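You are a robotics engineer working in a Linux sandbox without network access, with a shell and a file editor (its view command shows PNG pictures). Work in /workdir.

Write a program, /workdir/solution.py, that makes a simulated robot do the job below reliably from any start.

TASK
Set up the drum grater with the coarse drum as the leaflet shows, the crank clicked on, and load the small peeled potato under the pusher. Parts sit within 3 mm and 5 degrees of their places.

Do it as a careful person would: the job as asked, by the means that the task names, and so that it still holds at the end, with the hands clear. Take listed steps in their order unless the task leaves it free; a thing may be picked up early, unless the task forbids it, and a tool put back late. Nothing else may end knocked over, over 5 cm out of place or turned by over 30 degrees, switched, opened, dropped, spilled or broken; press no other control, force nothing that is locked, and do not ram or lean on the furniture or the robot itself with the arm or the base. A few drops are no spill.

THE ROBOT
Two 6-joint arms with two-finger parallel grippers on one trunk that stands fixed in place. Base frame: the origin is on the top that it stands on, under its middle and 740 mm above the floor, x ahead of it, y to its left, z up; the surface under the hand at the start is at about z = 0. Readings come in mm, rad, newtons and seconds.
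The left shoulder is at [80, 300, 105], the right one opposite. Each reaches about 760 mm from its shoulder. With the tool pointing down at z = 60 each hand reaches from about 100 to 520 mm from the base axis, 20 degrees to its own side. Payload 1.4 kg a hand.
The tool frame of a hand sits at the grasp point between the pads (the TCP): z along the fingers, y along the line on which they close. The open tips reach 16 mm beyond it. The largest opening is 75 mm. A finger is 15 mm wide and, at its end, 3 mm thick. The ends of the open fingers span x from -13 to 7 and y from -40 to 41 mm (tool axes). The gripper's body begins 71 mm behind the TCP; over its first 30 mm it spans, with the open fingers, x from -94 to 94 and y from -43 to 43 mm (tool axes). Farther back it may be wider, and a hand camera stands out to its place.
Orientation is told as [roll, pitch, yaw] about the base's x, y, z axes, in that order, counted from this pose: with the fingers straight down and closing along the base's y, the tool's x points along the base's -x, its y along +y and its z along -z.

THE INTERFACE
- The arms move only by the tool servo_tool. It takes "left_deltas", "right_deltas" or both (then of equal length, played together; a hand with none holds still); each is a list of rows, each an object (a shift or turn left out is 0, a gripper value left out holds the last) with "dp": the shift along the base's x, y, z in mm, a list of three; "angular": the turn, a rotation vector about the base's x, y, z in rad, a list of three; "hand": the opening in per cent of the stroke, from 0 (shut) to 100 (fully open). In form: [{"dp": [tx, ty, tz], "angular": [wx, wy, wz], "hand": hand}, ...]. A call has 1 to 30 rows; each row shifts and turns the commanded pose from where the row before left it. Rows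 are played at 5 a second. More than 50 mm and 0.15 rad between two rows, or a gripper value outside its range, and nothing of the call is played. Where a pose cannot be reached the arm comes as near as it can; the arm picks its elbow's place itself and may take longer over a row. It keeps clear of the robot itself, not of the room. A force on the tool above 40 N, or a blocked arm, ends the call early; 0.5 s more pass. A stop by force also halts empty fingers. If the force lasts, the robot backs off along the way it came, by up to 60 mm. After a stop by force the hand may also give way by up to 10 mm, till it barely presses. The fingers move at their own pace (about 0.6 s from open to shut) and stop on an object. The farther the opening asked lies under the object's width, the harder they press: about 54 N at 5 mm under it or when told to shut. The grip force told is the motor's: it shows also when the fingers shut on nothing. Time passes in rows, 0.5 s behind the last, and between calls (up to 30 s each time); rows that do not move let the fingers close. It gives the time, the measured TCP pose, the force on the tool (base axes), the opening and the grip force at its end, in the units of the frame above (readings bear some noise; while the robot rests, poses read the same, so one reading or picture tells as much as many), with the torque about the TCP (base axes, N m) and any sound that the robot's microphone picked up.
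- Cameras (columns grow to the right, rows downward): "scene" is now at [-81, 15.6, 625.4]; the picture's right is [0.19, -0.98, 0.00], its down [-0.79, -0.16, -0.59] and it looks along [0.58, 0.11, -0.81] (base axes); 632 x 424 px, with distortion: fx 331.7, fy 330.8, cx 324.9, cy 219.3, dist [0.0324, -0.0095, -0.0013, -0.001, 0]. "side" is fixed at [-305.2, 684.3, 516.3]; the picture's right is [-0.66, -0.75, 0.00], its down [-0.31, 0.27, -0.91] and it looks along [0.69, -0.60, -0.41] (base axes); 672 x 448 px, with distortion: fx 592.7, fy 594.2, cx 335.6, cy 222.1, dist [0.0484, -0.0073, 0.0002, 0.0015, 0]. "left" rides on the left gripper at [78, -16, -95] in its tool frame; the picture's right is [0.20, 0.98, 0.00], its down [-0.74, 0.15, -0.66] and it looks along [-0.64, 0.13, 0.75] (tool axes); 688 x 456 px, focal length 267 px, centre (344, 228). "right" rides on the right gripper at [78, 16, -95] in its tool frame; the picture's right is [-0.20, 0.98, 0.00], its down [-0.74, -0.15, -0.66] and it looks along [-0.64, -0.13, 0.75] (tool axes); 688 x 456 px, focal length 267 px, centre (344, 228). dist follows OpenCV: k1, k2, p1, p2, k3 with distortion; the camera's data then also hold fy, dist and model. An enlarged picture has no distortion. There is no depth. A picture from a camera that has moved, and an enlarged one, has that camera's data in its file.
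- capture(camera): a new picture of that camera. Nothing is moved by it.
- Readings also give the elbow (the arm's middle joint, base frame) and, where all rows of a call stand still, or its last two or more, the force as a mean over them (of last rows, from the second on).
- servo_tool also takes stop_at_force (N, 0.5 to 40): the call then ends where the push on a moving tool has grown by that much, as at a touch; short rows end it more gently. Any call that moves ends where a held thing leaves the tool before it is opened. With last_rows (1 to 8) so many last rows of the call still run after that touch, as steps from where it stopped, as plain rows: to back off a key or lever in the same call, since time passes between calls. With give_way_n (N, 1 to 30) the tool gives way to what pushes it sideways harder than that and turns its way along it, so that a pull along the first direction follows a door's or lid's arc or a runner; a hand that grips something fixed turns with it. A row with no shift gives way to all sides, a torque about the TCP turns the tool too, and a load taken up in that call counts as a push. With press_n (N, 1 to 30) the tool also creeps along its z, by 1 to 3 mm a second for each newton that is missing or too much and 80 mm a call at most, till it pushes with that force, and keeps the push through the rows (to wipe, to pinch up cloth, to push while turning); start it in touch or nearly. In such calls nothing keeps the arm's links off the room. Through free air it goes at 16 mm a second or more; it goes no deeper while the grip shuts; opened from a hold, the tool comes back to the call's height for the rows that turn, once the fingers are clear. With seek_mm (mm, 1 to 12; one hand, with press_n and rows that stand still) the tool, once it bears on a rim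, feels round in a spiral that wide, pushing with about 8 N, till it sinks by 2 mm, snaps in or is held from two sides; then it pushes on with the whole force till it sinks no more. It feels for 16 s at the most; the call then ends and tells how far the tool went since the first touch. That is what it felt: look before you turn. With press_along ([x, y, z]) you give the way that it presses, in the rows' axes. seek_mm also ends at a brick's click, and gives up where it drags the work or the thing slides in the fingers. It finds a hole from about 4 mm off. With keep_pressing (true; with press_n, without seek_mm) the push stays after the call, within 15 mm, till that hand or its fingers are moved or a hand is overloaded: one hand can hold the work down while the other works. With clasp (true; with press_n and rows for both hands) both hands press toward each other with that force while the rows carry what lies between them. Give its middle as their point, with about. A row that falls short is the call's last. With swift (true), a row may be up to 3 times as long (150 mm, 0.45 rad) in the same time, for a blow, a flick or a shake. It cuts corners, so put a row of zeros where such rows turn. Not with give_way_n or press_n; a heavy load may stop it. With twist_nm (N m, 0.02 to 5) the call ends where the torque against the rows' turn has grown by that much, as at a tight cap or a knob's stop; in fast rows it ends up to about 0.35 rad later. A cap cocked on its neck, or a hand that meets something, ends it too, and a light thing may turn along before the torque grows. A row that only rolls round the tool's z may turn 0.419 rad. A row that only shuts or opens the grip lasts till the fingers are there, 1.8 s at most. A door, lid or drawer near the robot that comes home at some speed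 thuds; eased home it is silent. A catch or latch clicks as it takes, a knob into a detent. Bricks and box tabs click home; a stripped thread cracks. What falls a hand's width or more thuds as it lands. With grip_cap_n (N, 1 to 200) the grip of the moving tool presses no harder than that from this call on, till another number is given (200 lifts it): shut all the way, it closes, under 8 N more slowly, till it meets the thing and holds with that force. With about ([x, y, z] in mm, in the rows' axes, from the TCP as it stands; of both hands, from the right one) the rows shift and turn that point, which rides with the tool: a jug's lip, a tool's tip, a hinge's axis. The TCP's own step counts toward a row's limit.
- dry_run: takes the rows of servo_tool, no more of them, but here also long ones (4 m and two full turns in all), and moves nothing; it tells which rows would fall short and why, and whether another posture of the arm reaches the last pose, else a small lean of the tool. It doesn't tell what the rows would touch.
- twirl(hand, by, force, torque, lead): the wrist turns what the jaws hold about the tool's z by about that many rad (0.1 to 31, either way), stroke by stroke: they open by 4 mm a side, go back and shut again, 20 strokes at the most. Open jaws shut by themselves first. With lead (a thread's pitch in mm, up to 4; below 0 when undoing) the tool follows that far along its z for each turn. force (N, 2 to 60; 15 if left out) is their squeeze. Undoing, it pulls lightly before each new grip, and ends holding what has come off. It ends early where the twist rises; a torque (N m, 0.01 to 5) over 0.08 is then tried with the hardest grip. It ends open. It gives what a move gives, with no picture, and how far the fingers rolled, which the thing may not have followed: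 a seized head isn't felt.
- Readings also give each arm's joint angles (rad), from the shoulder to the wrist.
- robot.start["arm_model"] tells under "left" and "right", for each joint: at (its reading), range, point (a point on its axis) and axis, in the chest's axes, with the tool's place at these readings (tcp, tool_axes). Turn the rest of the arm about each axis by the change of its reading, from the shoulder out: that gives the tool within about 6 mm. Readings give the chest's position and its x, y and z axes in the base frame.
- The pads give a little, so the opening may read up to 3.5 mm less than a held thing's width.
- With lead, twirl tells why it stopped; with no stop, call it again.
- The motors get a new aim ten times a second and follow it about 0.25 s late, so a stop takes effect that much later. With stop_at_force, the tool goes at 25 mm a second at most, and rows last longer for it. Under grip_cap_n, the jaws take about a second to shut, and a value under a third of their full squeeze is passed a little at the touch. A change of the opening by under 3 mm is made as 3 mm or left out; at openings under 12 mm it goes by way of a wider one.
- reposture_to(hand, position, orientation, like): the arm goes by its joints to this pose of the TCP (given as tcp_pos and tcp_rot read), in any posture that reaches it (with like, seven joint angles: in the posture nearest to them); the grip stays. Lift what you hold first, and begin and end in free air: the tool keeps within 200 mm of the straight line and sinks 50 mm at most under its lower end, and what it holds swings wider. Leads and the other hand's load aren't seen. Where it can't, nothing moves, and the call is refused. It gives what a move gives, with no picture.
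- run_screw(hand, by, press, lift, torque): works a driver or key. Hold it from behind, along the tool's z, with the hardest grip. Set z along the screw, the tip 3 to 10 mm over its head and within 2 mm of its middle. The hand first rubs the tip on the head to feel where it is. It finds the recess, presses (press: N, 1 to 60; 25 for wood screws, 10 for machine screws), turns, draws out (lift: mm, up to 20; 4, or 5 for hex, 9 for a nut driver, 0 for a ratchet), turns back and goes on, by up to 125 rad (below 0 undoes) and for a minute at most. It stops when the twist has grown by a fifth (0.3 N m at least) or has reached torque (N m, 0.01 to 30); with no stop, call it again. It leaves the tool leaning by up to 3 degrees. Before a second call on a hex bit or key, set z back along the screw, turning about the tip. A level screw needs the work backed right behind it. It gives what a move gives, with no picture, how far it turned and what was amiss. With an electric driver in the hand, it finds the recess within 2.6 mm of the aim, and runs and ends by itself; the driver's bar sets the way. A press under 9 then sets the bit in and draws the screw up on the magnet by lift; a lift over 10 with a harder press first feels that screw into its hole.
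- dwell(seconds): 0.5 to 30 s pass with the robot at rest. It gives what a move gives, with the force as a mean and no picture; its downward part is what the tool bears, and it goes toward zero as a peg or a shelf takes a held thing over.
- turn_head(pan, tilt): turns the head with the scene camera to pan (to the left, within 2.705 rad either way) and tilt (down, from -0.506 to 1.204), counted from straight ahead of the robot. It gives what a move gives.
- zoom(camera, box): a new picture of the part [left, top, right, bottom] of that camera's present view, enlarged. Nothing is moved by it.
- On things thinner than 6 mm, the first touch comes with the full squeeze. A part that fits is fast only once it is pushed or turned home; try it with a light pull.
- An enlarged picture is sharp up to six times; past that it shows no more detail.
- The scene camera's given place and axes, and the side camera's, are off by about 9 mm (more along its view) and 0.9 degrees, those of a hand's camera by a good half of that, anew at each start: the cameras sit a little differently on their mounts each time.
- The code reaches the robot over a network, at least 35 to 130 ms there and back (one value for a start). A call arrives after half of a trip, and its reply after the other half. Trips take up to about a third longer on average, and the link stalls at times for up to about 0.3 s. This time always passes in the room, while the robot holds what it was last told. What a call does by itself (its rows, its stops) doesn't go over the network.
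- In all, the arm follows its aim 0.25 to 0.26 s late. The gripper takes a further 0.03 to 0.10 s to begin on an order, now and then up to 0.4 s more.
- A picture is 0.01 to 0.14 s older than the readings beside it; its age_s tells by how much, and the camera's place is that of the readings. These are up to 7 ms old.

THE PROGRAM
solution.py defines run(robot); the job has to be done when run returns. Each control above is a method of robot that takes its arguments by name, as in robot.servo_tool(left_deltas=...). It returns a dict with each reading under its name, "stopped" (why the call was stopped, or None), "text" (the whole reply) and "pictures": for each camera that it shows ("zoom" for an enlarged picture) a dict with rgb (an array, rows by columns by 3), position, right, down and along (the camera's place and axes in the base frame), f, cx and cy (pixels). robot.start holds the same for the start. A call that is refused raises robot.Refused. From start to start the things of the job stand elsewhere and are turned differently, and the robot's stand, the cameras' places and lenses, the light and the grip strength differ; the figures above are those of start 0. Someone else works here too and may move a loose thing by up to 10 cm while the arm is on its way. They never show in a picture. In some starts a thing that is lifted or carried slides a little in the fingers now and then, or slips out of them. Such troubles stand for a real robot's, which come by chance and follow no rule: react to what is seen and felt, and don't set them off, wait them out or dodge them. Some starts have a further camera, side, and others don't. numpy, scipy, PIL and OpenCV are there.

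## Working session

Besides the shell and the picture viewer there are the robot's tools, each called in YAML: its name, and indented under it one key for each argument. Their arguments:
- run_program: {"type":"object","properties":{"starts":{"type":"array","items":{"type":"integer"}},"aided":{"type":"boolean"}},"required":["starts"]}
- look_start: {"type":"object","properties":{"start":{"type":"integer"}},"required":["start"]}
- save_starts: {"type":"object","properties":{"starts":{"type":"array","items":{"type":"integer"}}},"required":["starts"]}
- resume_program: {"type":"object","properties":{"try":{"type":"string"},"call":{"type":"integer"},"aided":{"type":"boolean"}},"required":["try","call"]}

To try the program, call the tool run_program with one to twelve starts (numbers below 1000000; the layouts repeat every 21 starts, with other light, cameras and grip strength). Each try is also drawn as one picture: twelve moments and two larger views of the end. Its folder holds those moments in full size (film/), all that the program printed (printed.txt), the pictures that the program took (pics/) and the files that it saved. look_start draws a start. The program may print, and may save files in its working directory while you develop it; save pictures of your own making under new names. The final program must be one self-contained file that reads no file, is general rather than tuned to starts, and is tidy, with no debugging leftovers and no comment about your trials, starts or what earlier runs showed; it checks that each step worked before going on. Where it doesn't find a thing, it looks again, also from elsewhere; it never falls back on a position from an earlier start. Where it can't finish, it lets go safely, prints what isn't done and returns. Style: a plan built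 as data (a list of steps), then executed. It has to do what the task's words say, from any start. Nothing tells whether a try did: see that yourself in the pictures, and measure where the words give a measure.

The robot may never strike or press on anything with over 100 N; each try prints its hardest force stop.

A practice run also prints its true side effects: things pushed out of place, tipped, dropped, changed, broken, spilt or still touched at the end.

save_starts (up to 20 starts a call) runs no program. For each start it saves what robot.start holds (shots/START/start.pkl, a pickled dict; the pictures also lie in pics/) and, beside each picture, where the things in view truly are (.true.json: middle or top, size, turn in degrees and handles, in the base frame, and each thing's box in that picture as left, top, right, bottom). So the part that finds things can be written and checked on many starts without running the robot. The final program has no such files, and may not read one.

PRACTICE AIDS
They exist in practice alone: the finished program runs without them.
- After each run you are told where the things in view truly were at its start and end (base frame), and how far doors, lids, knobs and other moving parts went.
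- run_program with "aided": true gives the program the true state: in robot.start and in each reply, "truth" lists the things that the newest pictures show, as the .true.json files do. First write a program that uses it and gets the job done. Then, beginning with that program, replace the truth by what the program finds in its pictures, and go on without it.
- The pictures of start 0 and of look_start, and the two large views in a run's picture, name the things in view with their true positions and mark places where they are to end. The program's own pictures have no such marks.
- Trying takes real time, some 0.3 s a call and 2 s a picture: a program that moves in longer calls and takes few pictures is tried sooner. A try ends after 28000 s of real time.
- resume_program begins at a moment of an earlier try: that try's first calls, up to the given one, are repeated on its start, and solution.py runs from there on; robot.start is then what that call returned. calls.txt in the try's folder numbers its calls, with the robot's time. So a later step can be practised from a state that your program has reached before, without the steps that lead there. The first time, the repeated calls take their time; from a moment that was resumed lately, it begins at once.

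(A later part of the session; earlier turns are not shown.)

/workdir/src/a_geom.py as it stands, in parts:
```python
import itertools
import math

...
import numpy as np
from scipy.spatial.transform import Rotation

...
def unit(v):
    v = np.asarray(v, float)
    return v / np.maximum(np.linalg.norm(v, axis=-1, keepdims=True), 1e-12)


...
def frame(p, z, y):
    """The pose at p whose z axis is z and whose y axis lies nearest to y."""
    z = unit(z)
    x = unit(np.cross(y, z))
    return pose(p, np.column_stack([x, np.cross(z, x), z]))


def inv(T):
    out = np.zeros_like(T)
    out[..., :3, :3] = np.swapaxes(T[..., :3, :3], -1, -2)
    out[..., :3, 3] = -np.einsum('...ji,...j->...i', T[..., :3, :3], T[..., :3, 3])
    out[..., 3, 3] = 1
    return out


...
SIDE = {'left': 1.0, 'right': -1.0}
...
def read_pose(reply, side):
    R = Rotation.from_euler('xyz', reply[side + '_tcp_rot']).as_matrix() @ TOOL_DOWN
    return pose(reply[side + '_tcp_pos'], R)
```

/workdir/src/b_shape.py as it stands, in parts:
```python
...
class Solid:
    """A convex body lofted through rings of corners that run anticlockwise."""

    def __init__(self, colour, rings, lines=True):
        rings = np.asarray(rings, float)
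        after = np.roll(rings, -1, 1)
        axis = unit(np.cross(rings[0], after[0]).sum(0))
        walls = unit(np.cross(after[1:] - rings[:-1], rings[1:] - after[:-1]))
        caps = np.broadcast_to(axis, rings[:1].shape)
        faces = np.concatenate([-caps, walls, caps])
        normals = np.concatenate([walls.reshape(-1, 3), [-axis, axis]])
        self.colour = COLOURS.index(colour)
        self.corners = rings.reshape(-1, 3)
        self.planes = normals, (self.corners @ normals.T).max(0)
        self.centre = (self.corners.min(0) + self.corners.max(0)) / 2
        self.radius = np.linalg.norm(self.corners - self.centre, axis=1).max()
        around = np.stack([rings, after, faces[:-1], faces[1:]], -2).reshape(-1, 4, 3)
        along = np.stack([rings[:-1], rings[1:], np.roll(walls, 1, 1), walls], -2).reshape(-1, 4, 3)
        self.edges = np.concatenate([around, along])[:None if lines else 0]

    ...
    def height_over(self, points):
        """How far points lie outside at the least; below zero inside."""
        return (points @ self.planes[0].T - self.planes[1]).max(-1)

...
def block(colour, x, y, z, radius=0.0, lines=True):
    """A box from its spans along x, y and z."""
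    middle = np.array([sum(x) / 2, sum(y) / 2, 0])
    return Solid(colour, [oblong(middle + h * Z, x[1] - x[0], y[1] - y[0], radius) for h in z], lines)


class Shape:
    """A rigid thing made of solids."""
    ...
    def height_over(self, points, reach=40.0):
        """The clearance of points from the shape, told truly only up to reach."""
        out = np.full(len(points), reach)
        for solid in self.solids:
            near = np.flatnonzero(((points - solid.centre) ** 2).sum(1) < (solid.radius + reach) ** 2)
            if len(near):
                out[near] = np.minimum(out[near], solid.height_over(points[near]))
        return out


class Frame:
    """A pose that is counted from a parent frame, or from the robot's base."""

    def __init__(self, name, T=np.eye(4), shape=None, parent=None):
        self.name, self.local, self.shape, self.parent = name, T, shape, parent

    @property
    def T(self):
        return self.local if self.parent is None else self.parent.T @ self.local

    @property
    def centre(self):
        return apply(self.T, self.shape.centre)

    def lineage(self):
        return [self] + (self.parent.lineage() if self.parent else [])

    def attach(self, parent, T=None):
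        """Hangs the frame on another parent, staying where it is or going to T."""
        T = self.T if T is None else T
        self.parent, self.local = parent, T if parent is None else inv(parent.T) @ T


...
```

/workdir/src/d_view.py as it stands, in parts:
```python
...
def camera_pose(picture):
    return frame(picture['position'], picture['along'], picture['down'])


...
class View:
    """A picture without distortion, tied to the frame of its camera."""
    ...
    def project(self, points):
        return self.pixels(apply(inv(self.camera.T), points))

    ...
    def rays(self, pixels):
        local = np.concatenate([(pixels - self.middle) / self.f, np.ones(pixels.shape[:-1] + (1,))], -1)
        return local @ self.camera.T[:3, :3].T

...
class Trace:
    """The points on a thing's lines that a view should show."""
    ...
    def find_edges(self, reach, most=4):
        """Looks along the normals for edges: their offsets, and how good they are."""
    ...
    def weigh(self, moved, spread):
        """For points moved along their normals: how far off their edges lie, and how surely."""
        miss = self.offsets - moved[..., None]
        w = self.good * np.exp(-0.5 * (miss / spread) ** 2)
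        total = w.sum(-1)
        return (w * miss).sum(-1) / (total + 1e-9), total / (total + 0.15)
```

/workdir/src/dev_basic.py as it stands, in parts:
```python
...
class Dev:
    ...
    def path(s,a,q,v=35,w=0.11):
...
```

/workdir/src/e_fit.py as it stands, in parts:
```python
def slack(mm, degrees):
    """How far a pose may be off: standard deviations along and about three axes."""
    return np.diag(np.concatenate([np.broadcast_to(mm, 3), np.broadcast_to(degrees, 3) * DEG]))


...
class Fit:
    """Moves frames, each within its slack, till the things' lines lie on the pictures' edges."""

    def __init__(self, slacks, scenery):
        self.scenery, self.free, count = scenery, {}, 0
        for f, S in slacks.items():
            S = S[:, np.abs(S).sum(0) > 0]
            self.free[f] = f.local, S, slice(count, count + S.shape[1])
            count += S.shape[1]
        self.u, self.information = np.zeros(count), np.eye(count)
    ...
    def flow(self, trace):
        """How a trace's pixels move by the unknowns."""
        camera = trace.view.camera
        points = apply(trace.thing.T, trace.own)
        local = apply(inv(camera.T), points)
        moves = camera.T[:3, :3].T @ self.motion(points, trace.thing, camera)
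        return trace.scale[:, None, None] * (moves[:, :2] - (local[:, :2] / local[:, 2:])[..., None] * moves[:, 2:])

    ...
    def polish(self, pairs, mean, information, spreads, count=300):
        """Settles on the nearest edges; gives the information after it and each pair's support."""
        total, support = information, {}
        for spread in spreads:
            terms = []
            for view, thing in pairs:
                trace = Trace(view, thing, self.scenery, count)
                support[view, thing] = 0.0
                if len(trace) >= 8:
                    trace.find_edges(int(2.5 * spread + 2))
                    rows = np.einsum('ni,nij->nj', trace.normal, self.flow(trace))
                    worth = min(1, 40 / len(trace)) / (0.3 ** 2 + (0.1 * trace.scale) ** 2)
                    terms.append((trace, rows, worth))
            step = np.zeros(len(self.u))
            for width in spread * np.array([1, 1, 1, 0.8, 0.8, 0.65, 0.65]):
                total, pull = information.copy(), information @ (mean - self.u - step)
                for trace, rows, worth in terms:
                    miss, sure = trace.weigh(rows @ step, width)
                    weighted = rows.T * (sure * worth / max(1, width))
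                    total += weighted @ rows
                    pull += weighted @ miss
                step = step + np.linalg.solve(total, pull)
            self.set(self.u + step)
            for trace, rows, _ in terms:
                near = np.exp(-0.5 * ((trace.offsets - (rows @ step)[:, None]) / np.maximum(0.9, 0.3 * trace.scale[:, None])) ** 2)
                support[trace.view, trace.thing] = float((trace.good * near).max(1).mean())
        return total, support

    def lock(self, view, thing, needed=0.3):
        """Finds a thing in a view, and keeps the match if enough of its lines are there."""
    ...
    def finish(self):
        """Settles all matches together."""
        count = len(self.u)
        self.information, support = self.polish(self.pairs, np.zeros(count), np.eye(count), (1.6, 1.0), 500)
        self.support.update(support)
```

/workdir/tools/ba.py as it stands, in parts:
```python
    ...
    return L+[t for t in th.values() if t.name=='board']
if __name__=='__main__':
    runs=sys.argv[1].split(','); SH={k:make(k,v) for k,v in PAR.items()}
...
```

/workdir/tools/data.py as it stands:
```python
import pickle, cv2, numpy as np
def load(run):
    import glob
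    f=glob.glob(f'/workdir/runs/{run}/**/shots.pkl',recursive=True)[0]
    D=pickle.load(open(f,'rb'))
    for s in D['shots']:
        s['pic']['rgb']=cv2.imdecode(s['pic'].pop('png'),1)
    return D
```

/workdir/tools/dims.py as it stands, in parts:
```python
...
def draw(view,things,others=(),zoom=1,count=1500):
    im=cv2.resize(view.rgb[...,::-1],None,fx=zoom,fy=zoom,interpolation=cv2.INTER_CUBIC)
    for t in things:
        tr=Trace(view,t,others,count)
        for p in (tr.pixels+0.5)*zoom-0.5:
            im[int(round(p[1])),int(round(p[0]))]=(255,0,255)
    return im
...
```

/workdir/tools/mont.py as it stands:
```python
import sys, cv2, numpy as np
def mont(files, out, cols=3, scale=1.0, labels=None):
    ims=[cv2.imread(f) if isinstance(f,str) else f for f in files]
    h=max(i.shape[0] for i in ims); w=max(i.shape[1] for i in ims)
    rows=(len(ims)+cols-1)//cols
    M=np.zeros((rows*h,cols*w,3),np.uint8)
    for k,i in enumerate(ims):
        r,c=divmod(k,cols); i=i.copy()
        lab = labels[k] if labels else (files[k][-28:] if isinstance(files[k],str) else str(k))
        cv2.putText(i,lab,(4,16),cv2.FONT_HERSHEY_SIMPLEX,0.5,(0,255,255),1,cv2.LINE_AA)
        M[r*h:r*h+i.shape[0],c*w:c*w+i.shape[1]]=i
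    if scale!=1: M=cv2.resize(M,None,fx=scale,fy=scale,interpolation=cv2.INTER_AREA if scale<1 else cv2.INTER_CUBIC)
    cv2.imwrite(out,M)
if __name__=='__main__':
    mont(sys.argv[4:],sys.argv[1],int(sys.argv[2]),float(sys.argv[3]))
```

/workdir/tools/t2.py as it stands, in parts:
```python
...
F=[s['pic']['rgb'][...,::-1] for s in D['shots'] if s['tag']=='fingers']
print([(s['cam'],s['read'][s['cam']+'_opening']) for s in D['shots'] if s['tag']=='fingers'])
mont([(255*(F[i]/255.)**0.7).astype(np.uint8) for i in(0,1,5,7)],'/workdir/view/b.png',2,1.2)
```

View /workdir/view/a.png

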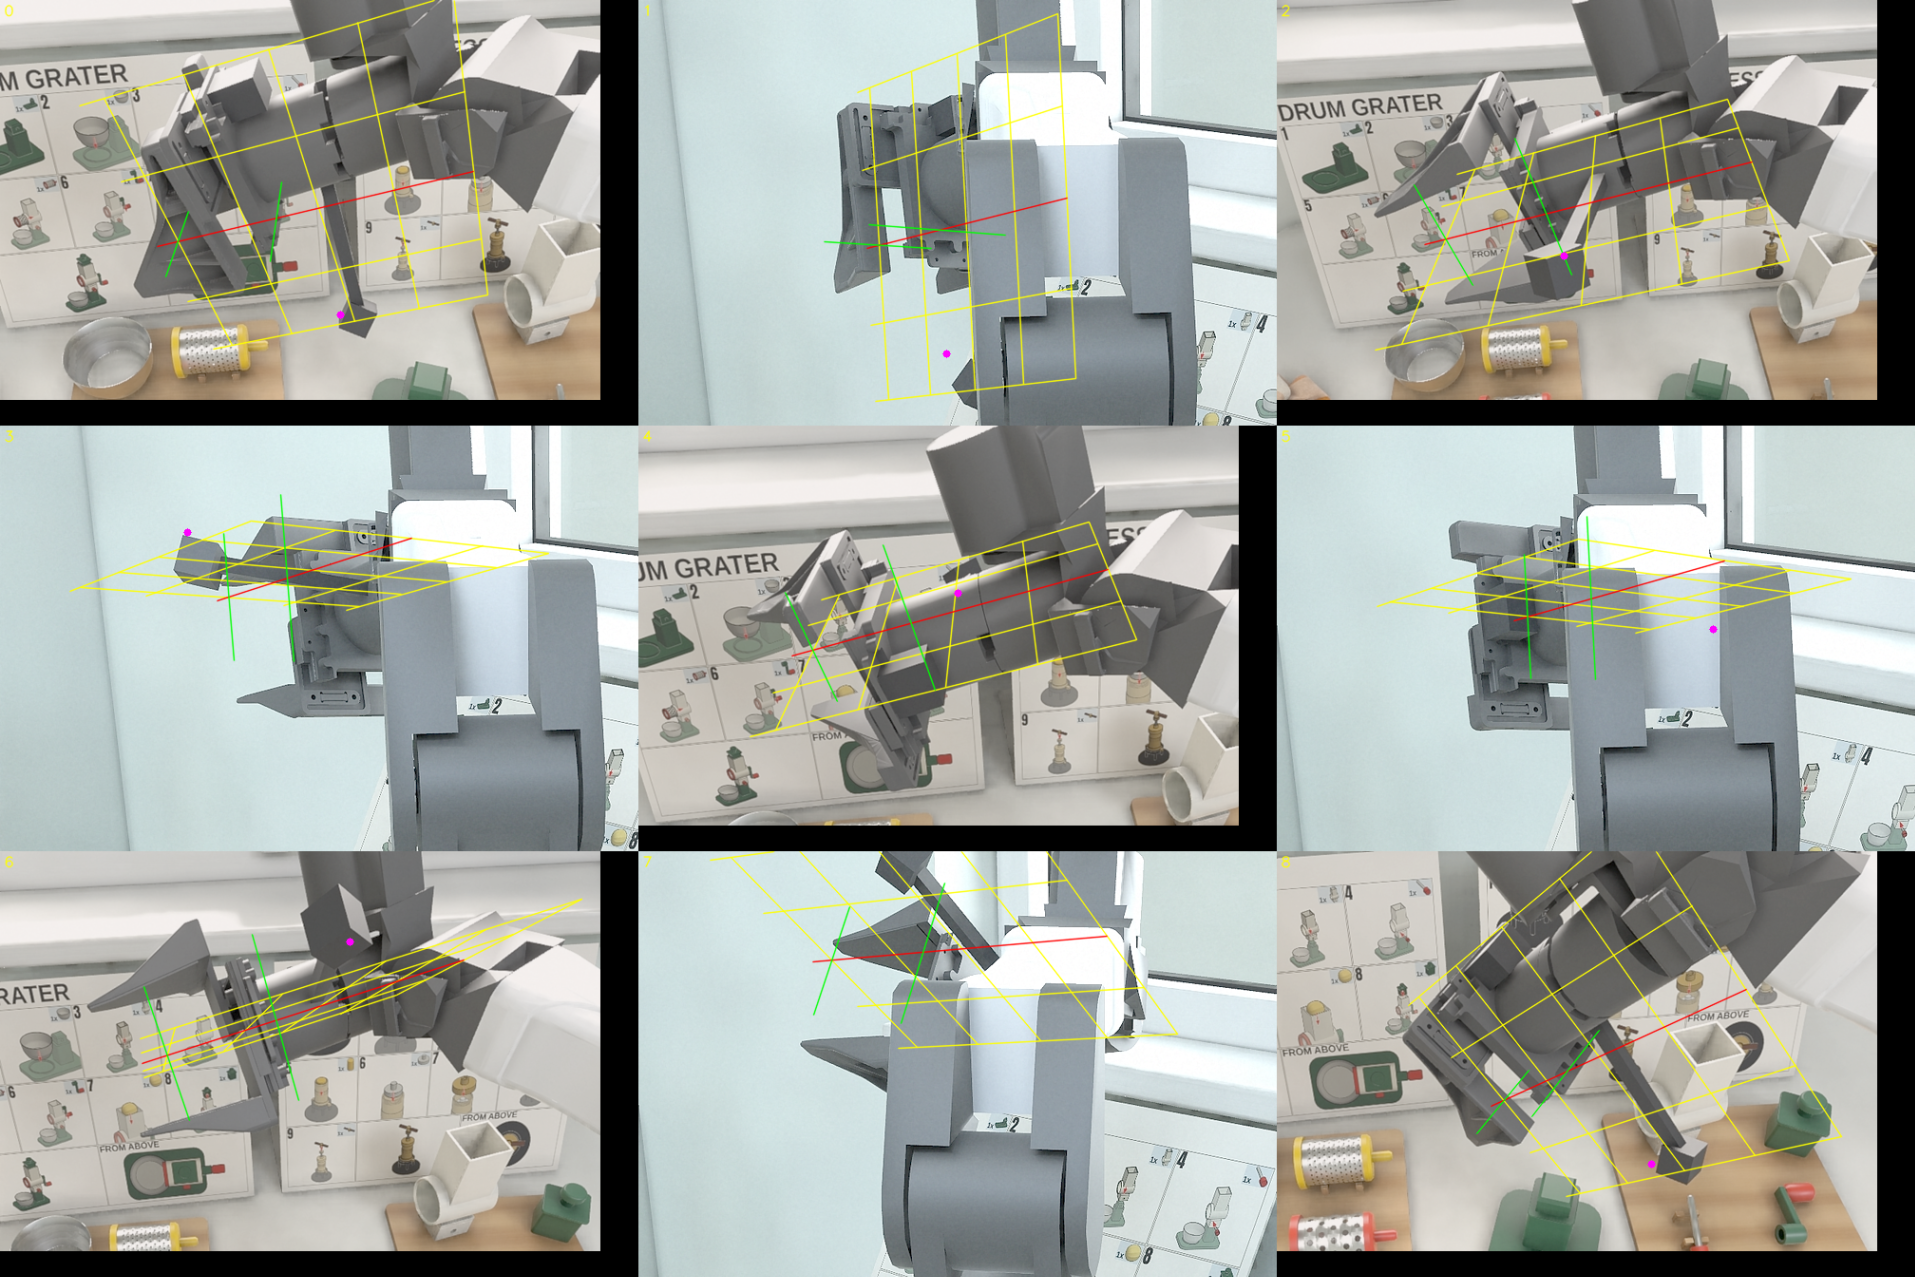

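View /workdir/view/b.png

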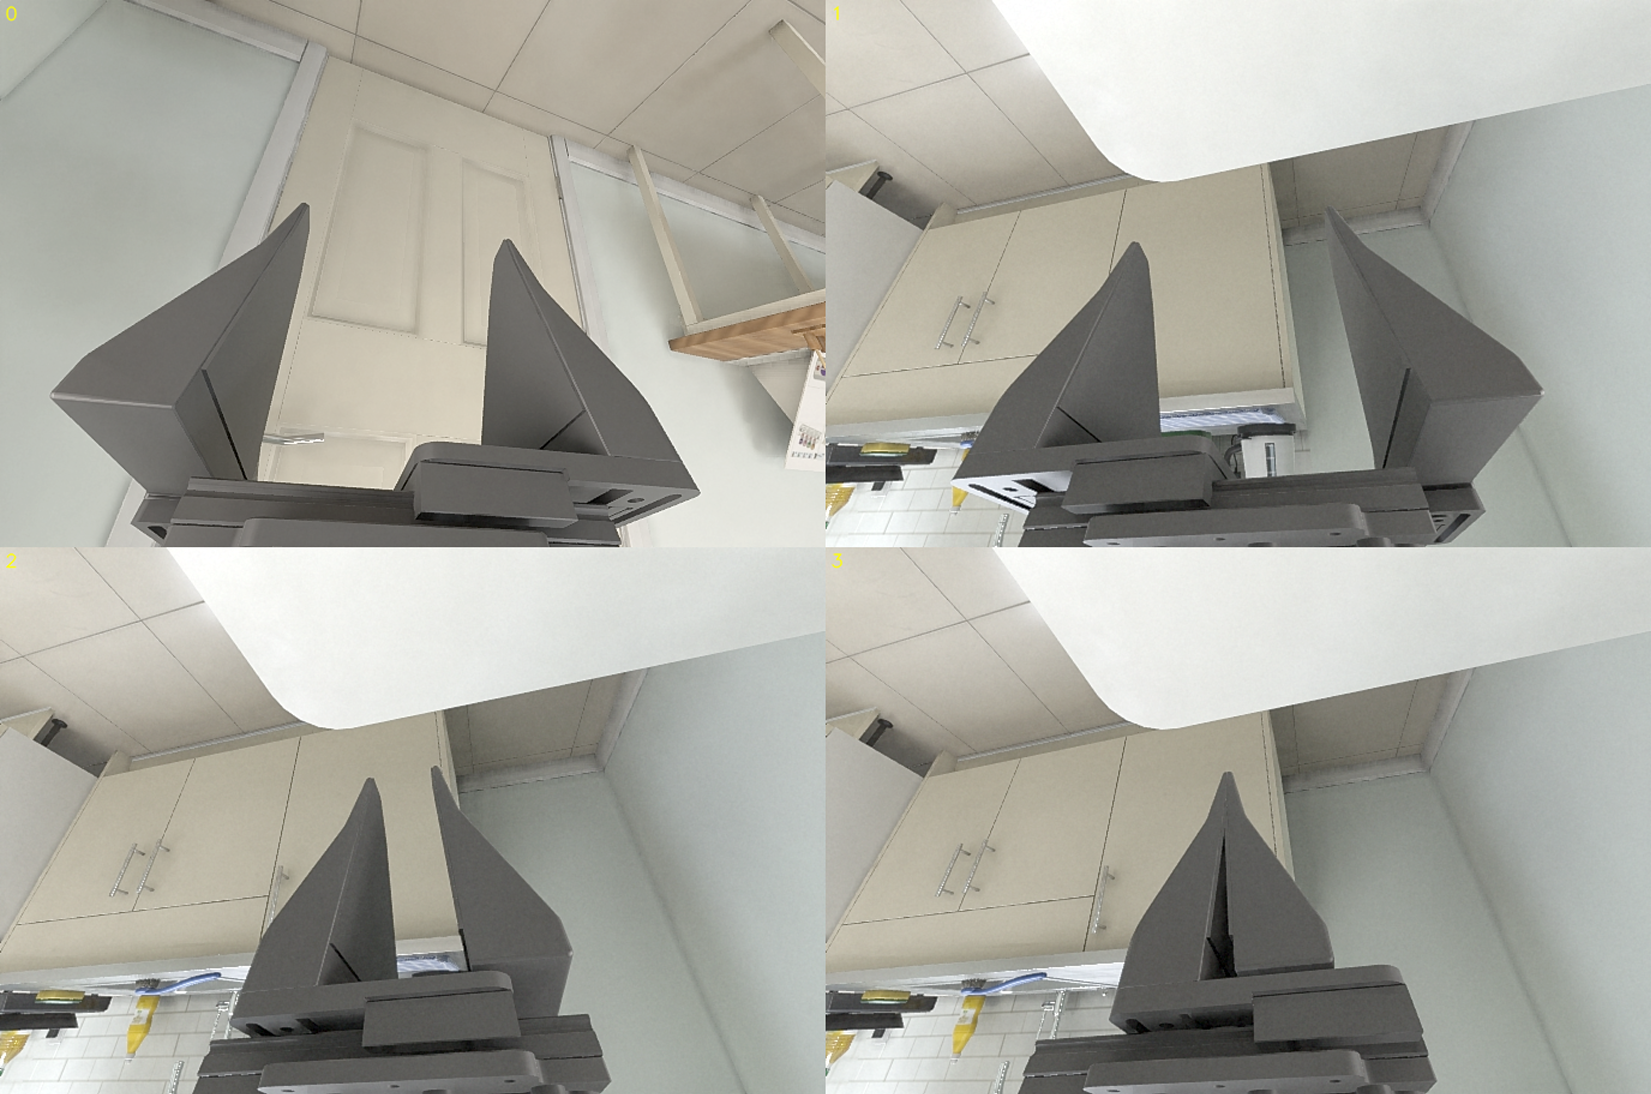

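```bash
cd /workdir/tools && cat > t3.py <<'EOF'
from dims import *
D=load('008_start1')
F=[s for s in D['shots'] if s['tag']=='fingers' and s['cam']=='right']
for s in [x for x in D['shots'] if x['tag']=='fingers'][:2]:
    M=inv(read_pose(s['read'],s['cam']))@camera_pose(s['pic']); print(s['cam'],M.round(4)[:3].tolist())
M=inv(read_pose(F[0]['read'],'right'))@camera_pose(F[0]['pic'])
v=View(Frame('c',M),F[0]['pic'])
off={0:(825.6,0),2:(0,547.2),3:(825.6,547.2)}; op={0:74.9,2:23,3:0}
def tri(sg,obs):
    Am=np.zeros((3,3)); b=np.zeros(3)
    for k,p in obs.items():
        d=unit(v.rays((np.array(p)-off[k]+0.5)/1.2-0.5)); o=M[:3,3]-sg*Y*op[k]/2
        P=np.eye(3)-np.outer(d,d); Am+=P; b+=P@o
    return np.linalg.solve(Am,b).round(1)
print('R tip',tri(1,{0:(1327,207),2:(436,767),3:(1228,772)}))
print('L tip',tri(-1,{0:(1135,242),2:(372,779),3:(1228,772)}))
print('R in',tri(1,{0:(1432,403),2:(469,957),3:(1236,972)}))
print('R out',tri(1,{0:(1543,392),2:(572,951),3:(1333,967)}))
print('R knee',tri(1,{0:(1520,358),2:(560,917),3:(1326,933)}))
print('L plate corner',tri(-1,{0:(951,481),2:(235,1017),3:(1112,1019)}))
print('L plate corner2',tri(-1,{0:(1205,437),2:(508,972),3:(1392,966)}))
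print('R groove',tri(1,{0:(1408,369),2:(463,930),3:(1232,936)}))
def onplane(k,p,y):
    d=v.rays((np.array(p)-off[k]+0.5)/1.2-0.5); return (M[:3,3]+d*(y-M[1,3])/d[1]).round(1)
for p in [(1137,243),(1147,258),(1155,320),(1160,430),(1058,408),(1036,445),(1100,440)]: print('L inner',p,onplane(0,p,-37.45))
for p in [(1325,210),(1330,260),(1350,350),(1382,468),(1408,369),(1432,403)]: print('R inner',p,onplane(0,p,37.45))
ims=[]
for s in D['shots']:
    if s['tag']=='grip' and s['cam']=='scene_zoom':
        ims.append((255*(s['pic']['rgb'][...,::-1]/255.)**0.55).astype(np.uint8))
mont([ims[0][:,60:480],ims[4][:,40:460],ims[1][:,60:480],ims[3][:,40:460]],'/workdir/view/a.png',2,1.7)
EOF
python3 t3.py
```

```text
left [[0.2033, -0.7385, -0.6429, 77.5578], [0.9791, 0.153, 0.1338, -16.783], [-0.0005, -0.6567, 0.7542, -94.9259]]
right [[-0.2028, -0.7385, -0.643, 76.7862], [0.9792, -0.1534, -0.1327, 15.6212], [-0.0006, -0.6565, 0.7543, -96.0321]]
R tip [11.4 -1.1  9.9]
L tip [12.9 -1.5  7.1]
R in [ 13.    2.2 -66.6]
R out [ 12.4  21.4 -66.8]
R knee [ 13.1  21.5 -60. ]
L plate corner [ 11.9 -23.3 -73.4]
L plate corner2 [ 10.2  32.4 -68. ]
R groove [ 11.6   1.3 -58.7]
L inner (1137, 243) [ 13.3 -37.4   5.6]
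L inner (1147, 258) [  4.2 -37.4   7.4]
L inner (1155, 320) [-14.1 -37.5 -10.4]
L inner (1160, 430) [-37.  -37.4 -44.4]
L inner (1058, 408) [ 17.1 -37.4 -62. ]
L inner (1036, 445) [ 18.6 -37.5 -70.3]
L inner (1100, 440) [ -2.  -37.4 -61.4]
R inner (1325, 210) [ 2.9 37.4 22.1]
R inner (1330, 260) [-18.   37.4  14.2]
R inner (1350, 350) [-35.9  37.4 -20.6]
R inner (1382, 468) [-43.9  37.4 -59.8]
R inner (1408, 369) [ 14.5  37.4 -60.3]
R inner (1432, 403) [ 18.3  37.4 -69.2]
```

View /workdir/view/a.png

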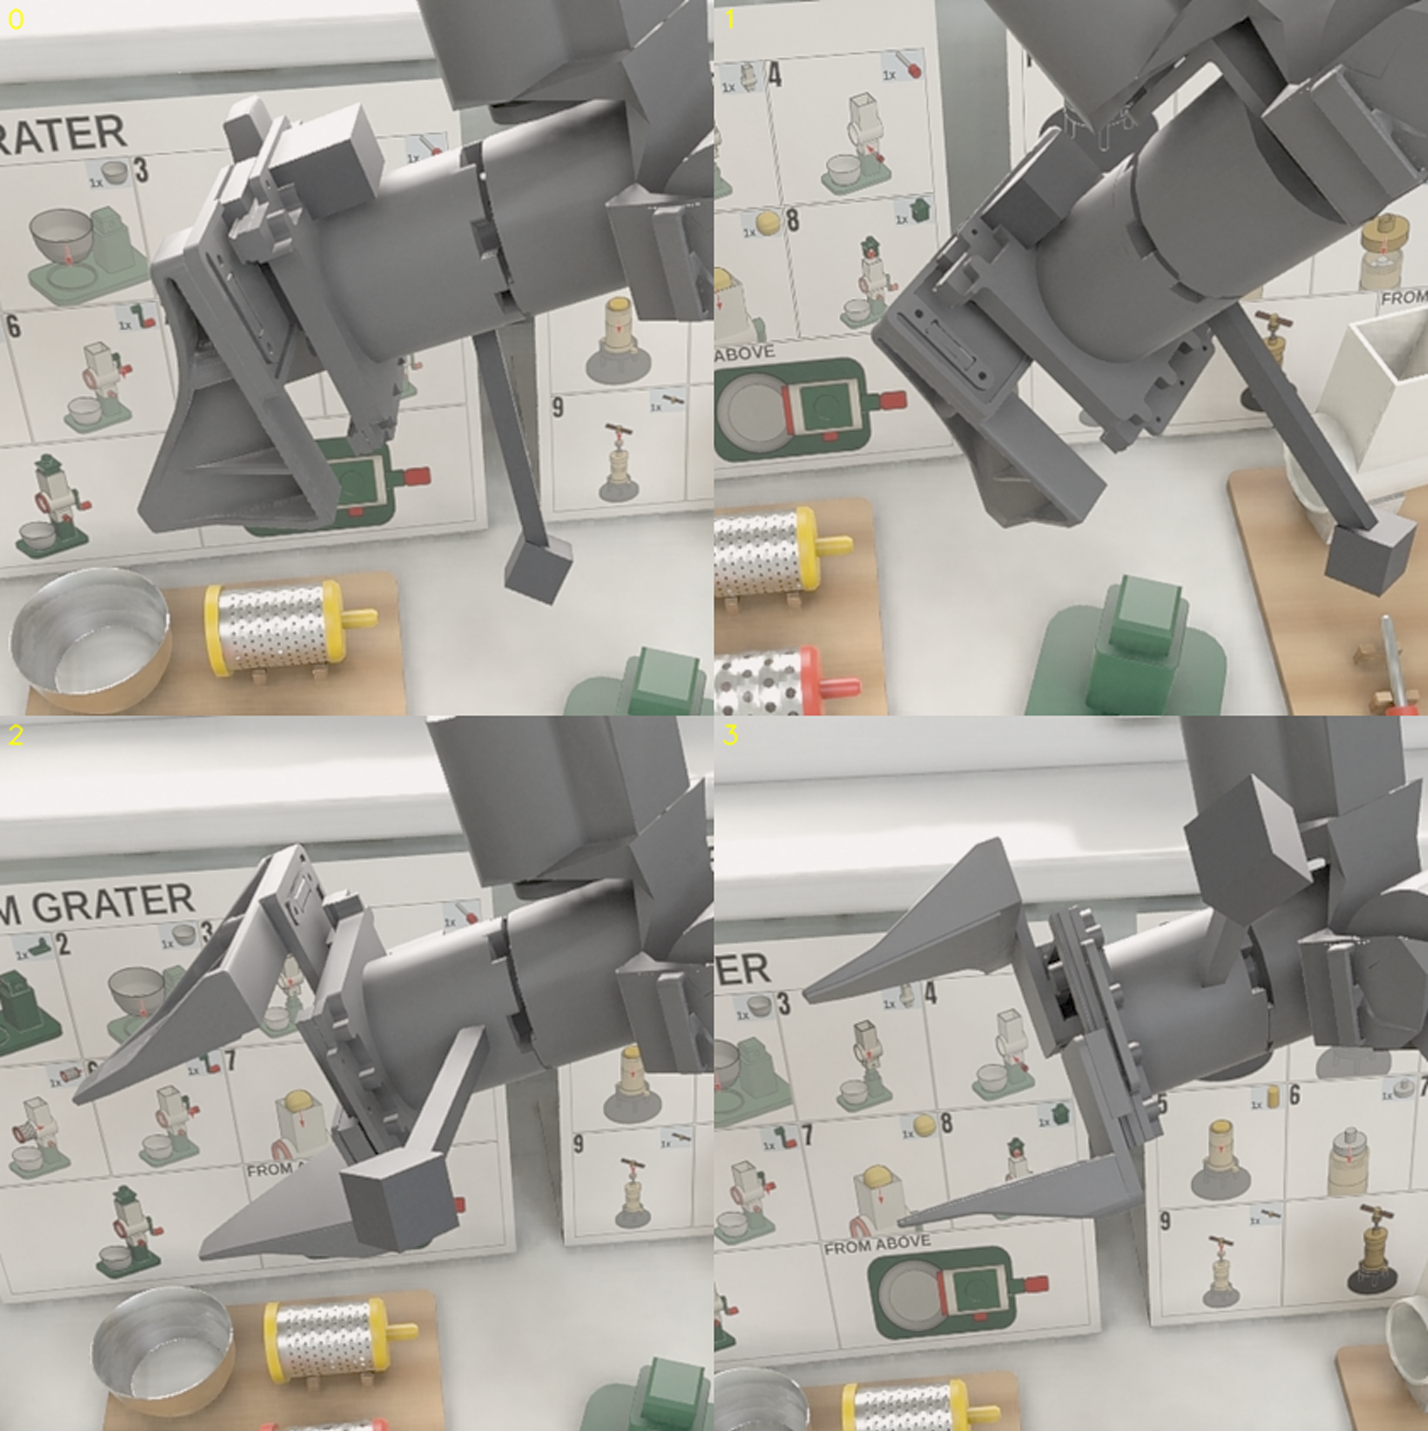

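```bash
cd /workdir
python3 - <<'EOF'
import re
s=open('/workdir/src/b_shape.py').read()
s=s.replace('''    def __init__(self, colour, rings, lines=True):
        rings''','''    def __init__(self, colour, rings, lines=True, shown=slice(None)):
        rings''')
s=s.replace("around = np.stack([rings, after, faces[:-1], faces[1:]], -2).reshape(-1, 4, 3)","around = np.stack([rings, after, faces[:-1], faces[1:]], -2)[shown].reshape(-1, 4, 3)")
s=s.replace('''class Frame:
''','''class Balls:
    """A rough shape made of spheres."""

    def __init__(self, centres, radii):
        self.centres, self.radii = centres, radii

    def hides(self, eye, points):
        rays, to = points - eye, self.centres - eye
        t = np.clip(rays @ to.T / (rays ** 2).sum(1)[:, None], 0, 1)
        return (np.linalg.norm(t[..., None] * rays[:, None] - to, axis=-1) < self.radii).any(1)

    def height_over(self, points, reach=40.0):
        return np.minimum((cdist(points, self.centres) - self.radii).min(1), reach)


class Frame:
''')
s=s.replace('''        out = np.full(len(points), reach)
        for solid in self.solids:
            near = np.flatnonzero(((points - solid.centre) ** 2).sum(1) < (solid.radius + reach) ** 2)
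            if len(near):
                out[near] = np.minimum(out[near], solid.height_over(points[near]))
        return out
''','''        out = np.full(len(points), reach)
        near = np.flatnonzero((np.abs(points - self.centre) < self.half + reach).all(1))
        for solid in self.solids if len(near) else ():
            close = near[(np.abs(points[near] - solid.centre) < solid.half + reach).all(1)]
            out[close] = np.minimum(out[close], solid.height_over(points[close]))
        return out

    def skin(self, spacing):
        """Points spread over the shape's corners and edges."""
        a, b = np.concatenate([s.wires for s in self.solids]).transpose(1, 0, 2)
        points = np.concatenate([np.linspace(p, q, int(np.linalg.norm(q - p) / spacing * 2) + 2) for p, q in zip(a, b)])
        chosen, distance = [], np.linalg.norm(points - self.centre, axis=1) + spacing
        while distance.max() > 0.6 * spacing:
            chosen.append(points[distance.argmax()])
            distance = np.minimum(distance, np.linalg.norm(points - chosen[-1], axis=1))
        return np.array(chosen)
''')
s=s.replace('''        self.radius = np.linalg.norm(self.corners - self.centre, axis=1).max()
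        around''','''        self.half = self.corners.max(0) - self.centre
        self.radius = np.linalg.norm(self.corners - self.centre, axis=1).max()
        self.wires = np.concatenate([np.stack(ends, -2).reshape(-1, 2, 3)
                                     for ends in ((rings, after), (rings[:-1], rings[1:]))])
        around''')
s=s.replace('''        self.radius = np.linalg.norm(self.corners - self.centre, axis=1).max()
        self.edges = np.concatenate([s.edges''','''        self.half = self.corners.max(0) - self.centre
        self.radius = np.linalg.norm(self.corners - self.centre, axis=1).max()
        self.edges = np.concatenate([s.edges''')
s=s.replace("return (points @ self.planes[0].T - self.planes[1]).max(-1)","return (points @ self.planes[0].T - self.planes[1]).max(-1)")
open('/workdir/src/b_shape.py','w').write(s)
s=open('/workdir/src/a_geom.py').read()
s=s.replace("import itertools\n","import functools\nimport itertools\n").replace("from scipy.spatial.transform","from scipy.spatial.distance import cdist\nfrom scipy.spatial.transform")
open('/workdir/src/a_geom.py','w').write(s)
EOF
cd tools && cat > fing.py <<'EOF'
from dims import *
import pickle, glob, scipy.sparse as sp
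# sections: z, xback, xfront, yin, yout
FP=dict(z0=16,b0=-1,f0=7,i0=0,o0=2,
        z1=4,b1=-13,f1=8,i1=0,o1=4.5,
        z2=-18,b2=-24,f2=9,i2=0.5,o2=8,
        z3=-58,b3=-44,f3=12,i3=1.5,o3=21,
        z4=-66,b4=-48,f4=12.5,i4=2,o4=21.5)
if os.path.exists('fing.json'): FP=json.load(open('fing.json'))
def finger(p,sg,op):
    rings=[]
    for k in (4,3,2,1,0):
        z,b,f,i,o=(p[c+str(k)] for c in 'zbfio')
        ys=sorted([sg*(op/2+i),sg*(op/2+o)])
        rings.append([[f,ys[1],z],[b,ys[1],z],[b,ys[0],z],[f,ys[0],z]])
    return [Solid('black',rings[0:2],shown=slice(0,1)),Solid('black',rings[1:3],shown=slice(0,0)),Solid('black',rings[2:4],shown=slice(0,0)),Solid('black',rings[3:5],shown=slice(1,2))]
def hand(p,side,op):
    m=-SIDE[side]
    return Shape(*finger(p,1,op),*finger(p,-1,op),block('black',(-50,12.5),sorted([m*(-op/2-23),m*(-op/2+33)]),(-76,-65),lines=False),block('black',(-94,6),(-45,45),(-90,-71),lines=False))
def mount(side):
    m=-SIDE[side]; return frame([77.5,16*m,-95.5],[-0.643,-0.133*m,0.7543],[-0.7385,-0.1532*m,-0.6566])
if __name__=='__main__':
    G=[]
    for s in range(0,40):
        if os.path.exists(f'../shots/{s}/start.pkl'):
            d=pickle.load(open(f'../shots/{s}/start.pkl','rb'))
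            for a in SIDE: G.append((a,[(d['pictures'][a],d[a+'_opening'])]))
    D=load('008_start1')
    for a in SIDE: G.append((a,[(s['pic'],s['read'][a+'_opening']) for s in D['shots'] if s['tag']=='fingers' and s['cam']==a]))
    G=G[-2:]+G[:int(sys.argv[2])]
    R=[]
    for a,pics in G:
        cam=Frame('cam',mount(a)); fit=Fit({cam:slack(3,0.35)},[]); prs=[]
        for p,op in pics:
            v=View(cam,p); v.colours=v.colours[5:6]*8; t=Frame('hand',shape=hand(FP,a,op)); t.op=op
            fit.lock(v,t,0.05); prs.append((v,t))
        fit.pairs=prs; R.append((a,fit))
    names=[k for k in FP if k not in('z1','z2')]; P0=dict(FP)
    for spread in eval(sys.argv[1]):
        n=len(names)+6*len(R); o=len(names); terms=[]; u0=np.zeros(n); cache={}
        for a,fit in R:
            for v,t in fit.pairs:
                key=(a,round(t.op))
                if key not in cache:
                    sh=hand(FP,a,t.op); cache[key]=sh,[(hand({**FP,k:FP[k]+0.01},a,t.op).edges-sh.edges)/0.01 for k in names]
                t.shape,dS=cache[key]
                tr=Trace(v,t,[],500); tr.find_edges(int(2.5*spread+2))
                rows=np.zeros((len(tr),n)); rows[:,o:o+6]=np.einsum('ni,nij->nj',tr.normal,fit.flow(tr))
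                for i,d in enumerate(dS):
                    dd=d[tr.edge,0]+tr.t[:,None]*(d[tr.edge,1]-d[tr.edge,0])
                    rows[:,i]=((v.project(tr.own+0.01*dd)-tr.pixels)*tr.normal).sum(1)/0.01
                terms.append((tr,sp.csr_matrix(rows),100/len(tr)/0.25))
            u0[o:o+6]=fit.u; o+=6
        info=np.ones(n); info[:len(names)]=1/3.0**2; u0[:len(names)]=[FP[k]-P0[k] for k in names]
        for k,val,sd in(('z0',16,0.3),('i0',0,0.3),('i1',0,0.3)): info[names.index(k)]=1/sd**2; u0[names.index(k)]=FP[k]-val
        step=np.zeros(n)
        for it in range(6):
            H=np.diag(info); g=-info*(u0+step)
            for tr,rows,w in terms:
                miss,sure=tr.weigh(rows@step,spread); W=rows.T.multiply(sure*w/max(1,spread)); H=H+(W@rows).toarray(); g=g+W@miss
            step=step+np.linalg.solve(H,g)
        for i,k in enumerate(names): FP[k]=float(FP[k]+step[i])
        o=len(names)
        for a,fit in R: fit.set(fit.u+step[o:o+6]); o+=6
    for k in range(5): print([round(FP[c+str(k)],1) for c in 'zbfio'])
    json.dump(FP,open('fing_new.json','w'))
    U=np.array([f.u for a,f in R])*[3,3,3,.35,.35,.35]; print(U.mean(0).round(2),U.std(0).round(2))
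    ims=[]
    for a,fit in R[1:4]:
        for v,t in fit.pairs[::3]:
            t.shape=hand(FP,a,t.op); v.rgb=(255*(v.rgb/255.)**0.6).astype(np.uint8)
            ims.append(draw(v,[t],[],2,1500)[280:880,40:1330])
    mont(ims[:4],'/workdir/view/a.png',2,0.75)
EOF
sed -i 's/im\[int(round(p\[1\])),int(round(p\[0\]))\]=(255,0,255)/cv2.circle(im,(int(round(p[0])),int(round(p[1]))),1,(255,0,255),-1)/' dims.py; sed -i 's/2,1500)\[280/2,500)[280/' fing.py; time python3 fing.py "[8,6,5,4,3,3,2,2,1.5,1,1]" 50
```

```text
[10.8, -3.2, 6.7, -0.0, 2.3]
[4, -11.3, 10.5, 0.7, 0.1]
[-18, -27.3, 8.3, 0.2, 6.6]
[-55.8, -63.7, 8.4, 3.0, 22.2]
[-65.9, -49.4, 5.5, 4.7, 25.3]
[ 0.65 -0.01 -3.05  0.03 -0.01  0.08] [5.31 3.98 5.95 0.64 0.31 0.72]
real	0m20.130s
user	0m18.099s
sys	0m1.411s
```

View /workdir/view/a.png

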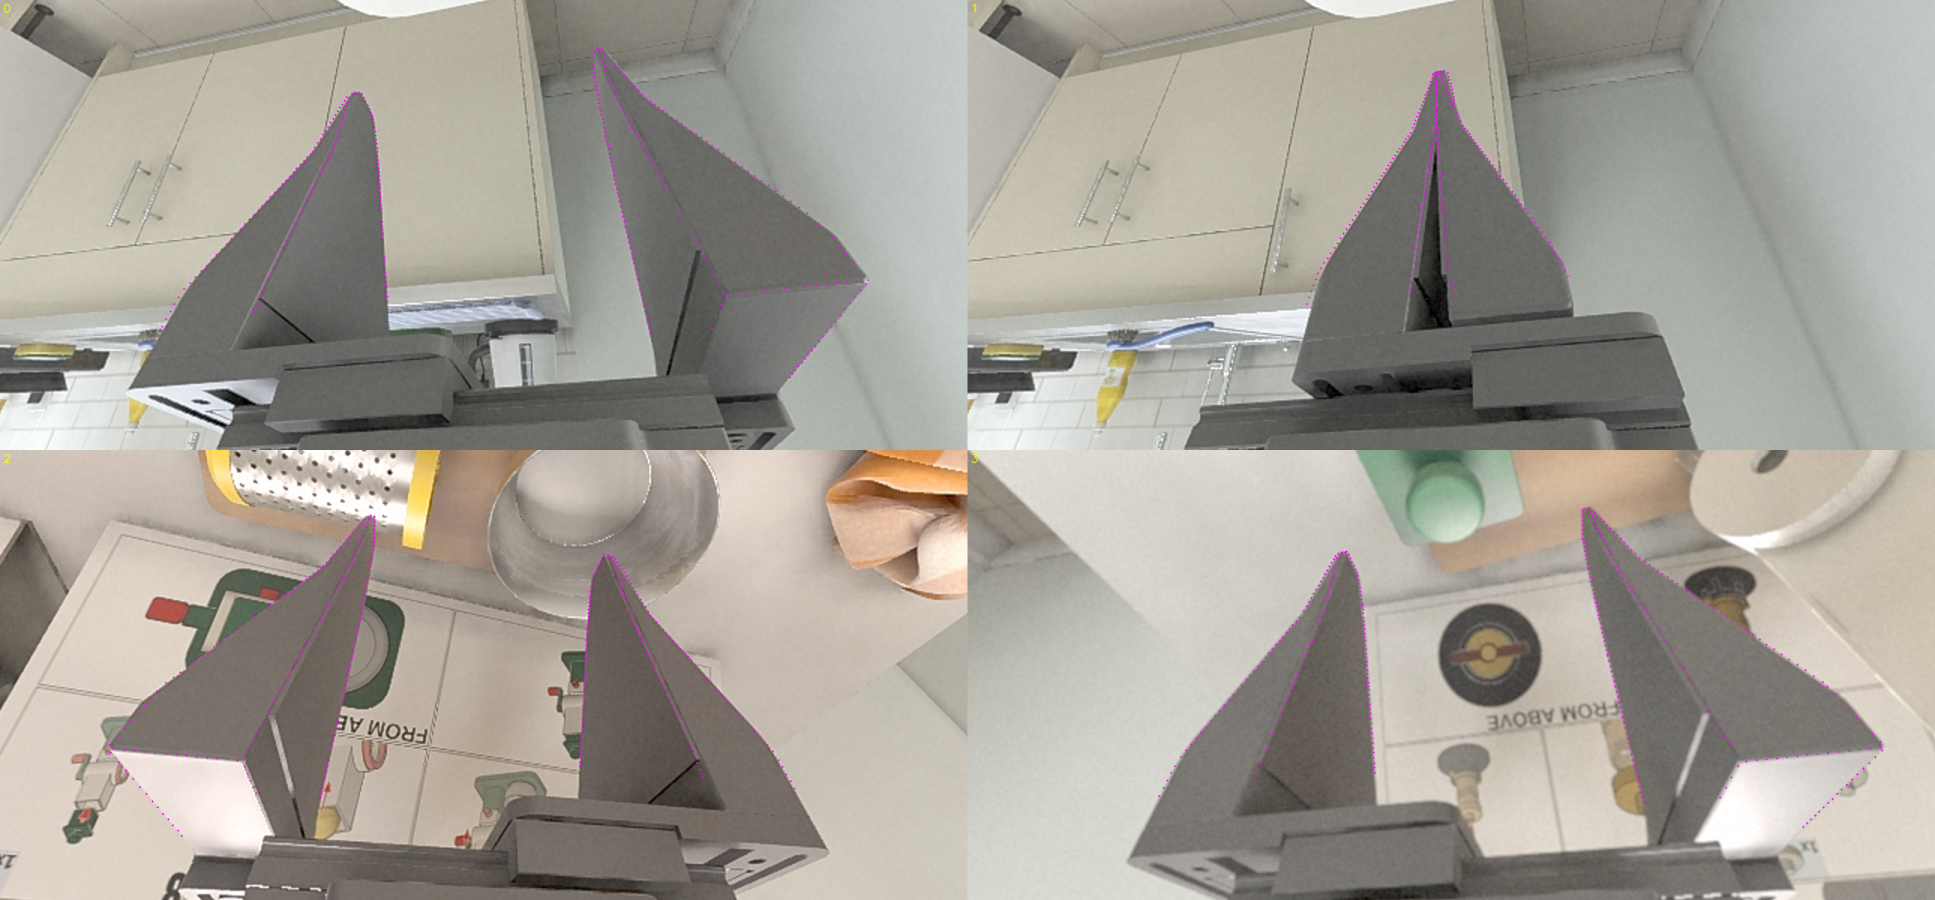

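```bash
cd /workdir/tools && python3 - <<'EOF'
import json
json.dump(dict(z0=14,b0=-2,f0=7,i0=0,o0=2.3, z1=4,b1=-11.3,f1=8,i1=0.2,o1=4, z2=-18,b2=-27,f2=9,i2=0.4,o2=7.5, z3=-57,b3=-60,f3=10,i3=2.5,o3=22, z4=-66,b4=-60,f4=10,i4=3.5,o4=23.5),open('fing.json','w'))
s=open('fing.py').read()
s=s.replace("print(U.mean(0).round(2),U.std(0).round(2))","""print(U.mean(0).round(2),U.std(0).round(2))
    for (a,fit),u in list(zip(R,U))[:26]:
        for v,t in fit.pairs: t.shape=hand(FP,a,t.op)
        fit.finish(); print(a[0],u.round(1),[round(x,2) for x in fit.support.values()],end=' | ')""")
s=s.replace("fit.lock(v,t,0.05); prs","fit.lock(v,t,-1); prs").replace("slack(3,0.35)","slack(4,0.35)").replace("*[3,3,3,","*[4,4,4,")
open('fing.py','w').write(s)
EOF
python3 fing.py "[3,3,2,2,1.5,1,1]" 60
```

```text
[11.2, -2.5, 7.2, -0.3, 2.3]
[4, -9.8, 7.5, -0.4, 3.3]
[-18, -28.3, 8.4, 0.3, 6.9]
[-54.2, -64.2, 8.1, 3.2, 22.5]
[-64.6, -59.6, 5.3, 4.9, 25.4]
[ 0.33  0.1  -1.88  0.02  0.03  0.06] [5.26 4.2  5.91 0.56 0.32 0.72]
l [-7.8  4.8  2.8  0.4  0.4  0.3] [0.77, 0.83, 0.67, 0.55] | r [-4.8  2.4  0.  -0.  -0.   0.4] [0.74, 0.73, 0.63, 0.41] | l [-0.   1.3 -0.3  0.5  0.6  1. ] [0.76] | r [-1.7 -5.5  2.  -0.8  0.2 -0.1] [0.74] | l [-7.5  6.5  2.8  0.8  0.5  0.9] [0.77] | r [-3.8  0.   0.8 -0.5 -0.5 -0.5] [0.81] | l [ 2.2  3.1 -5.8  0.8  0.4 -0. ] [0.76] | r [-6.6  0.3  3.2 -0.4  0.1 -0.8] [0.8] | l [-3.2  4.9  3.3  0.5  0.4  0.6] [0.73] | r [ 3.2  0.8 -6.  -0.2  0.3 -0.5] [0.81] | l [-4.3  3.4  0.6  0.8 -0.1  0.7] [0.75] | r [ 0.3 -5.8  7.3 -0.4 -0.4  0. ] [0.71] | l [ 3.8  1.9  2.5  0.5 -0.2  0.9] [0.78] | r [ 3.4 -2.6  2.  -0.4 -0.1 -0.5] [0.77] | l [ 6.3  4.7 -6.   0.4  0.4  0.5] [0.81] | r [ 7.2 -0.  -7.1 -0.6 -0.4 -0.9] [0.78] | l [-2.2 -0.3  7.9  0.5  0.3  0.8] [0.72] | r [ 2.6 -3.9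 -9.4 -0.7 -0.1 -1. ] [0.75] | l [-8.2  1.2 11.7  0.2 -0.1  0.9] [0.77] | r [-0.4 -6.3  1.6 -0.9  0.  -1.2] [0.79] | l [-7.7  2.7  3.5  0.6 -0.4  1.3] [0.78] | r [ 0.6  1.2 -2.1 -0.4  0.1 -0.4] [0.8] | l [ 6.9  4.5 -1.8  0.5 -0.2  0.5] [0.7] | r [  4.1 -10.8  -6.   -0.6  -0.2  -1.1] [0.76] | l [ 4.5 -7.2 -4.3  0.6 -0.1  0.1] [0.79] | r [-3.2 -4.6  1.  -0.3 -0.4 -0.7] [0.79] | 
```

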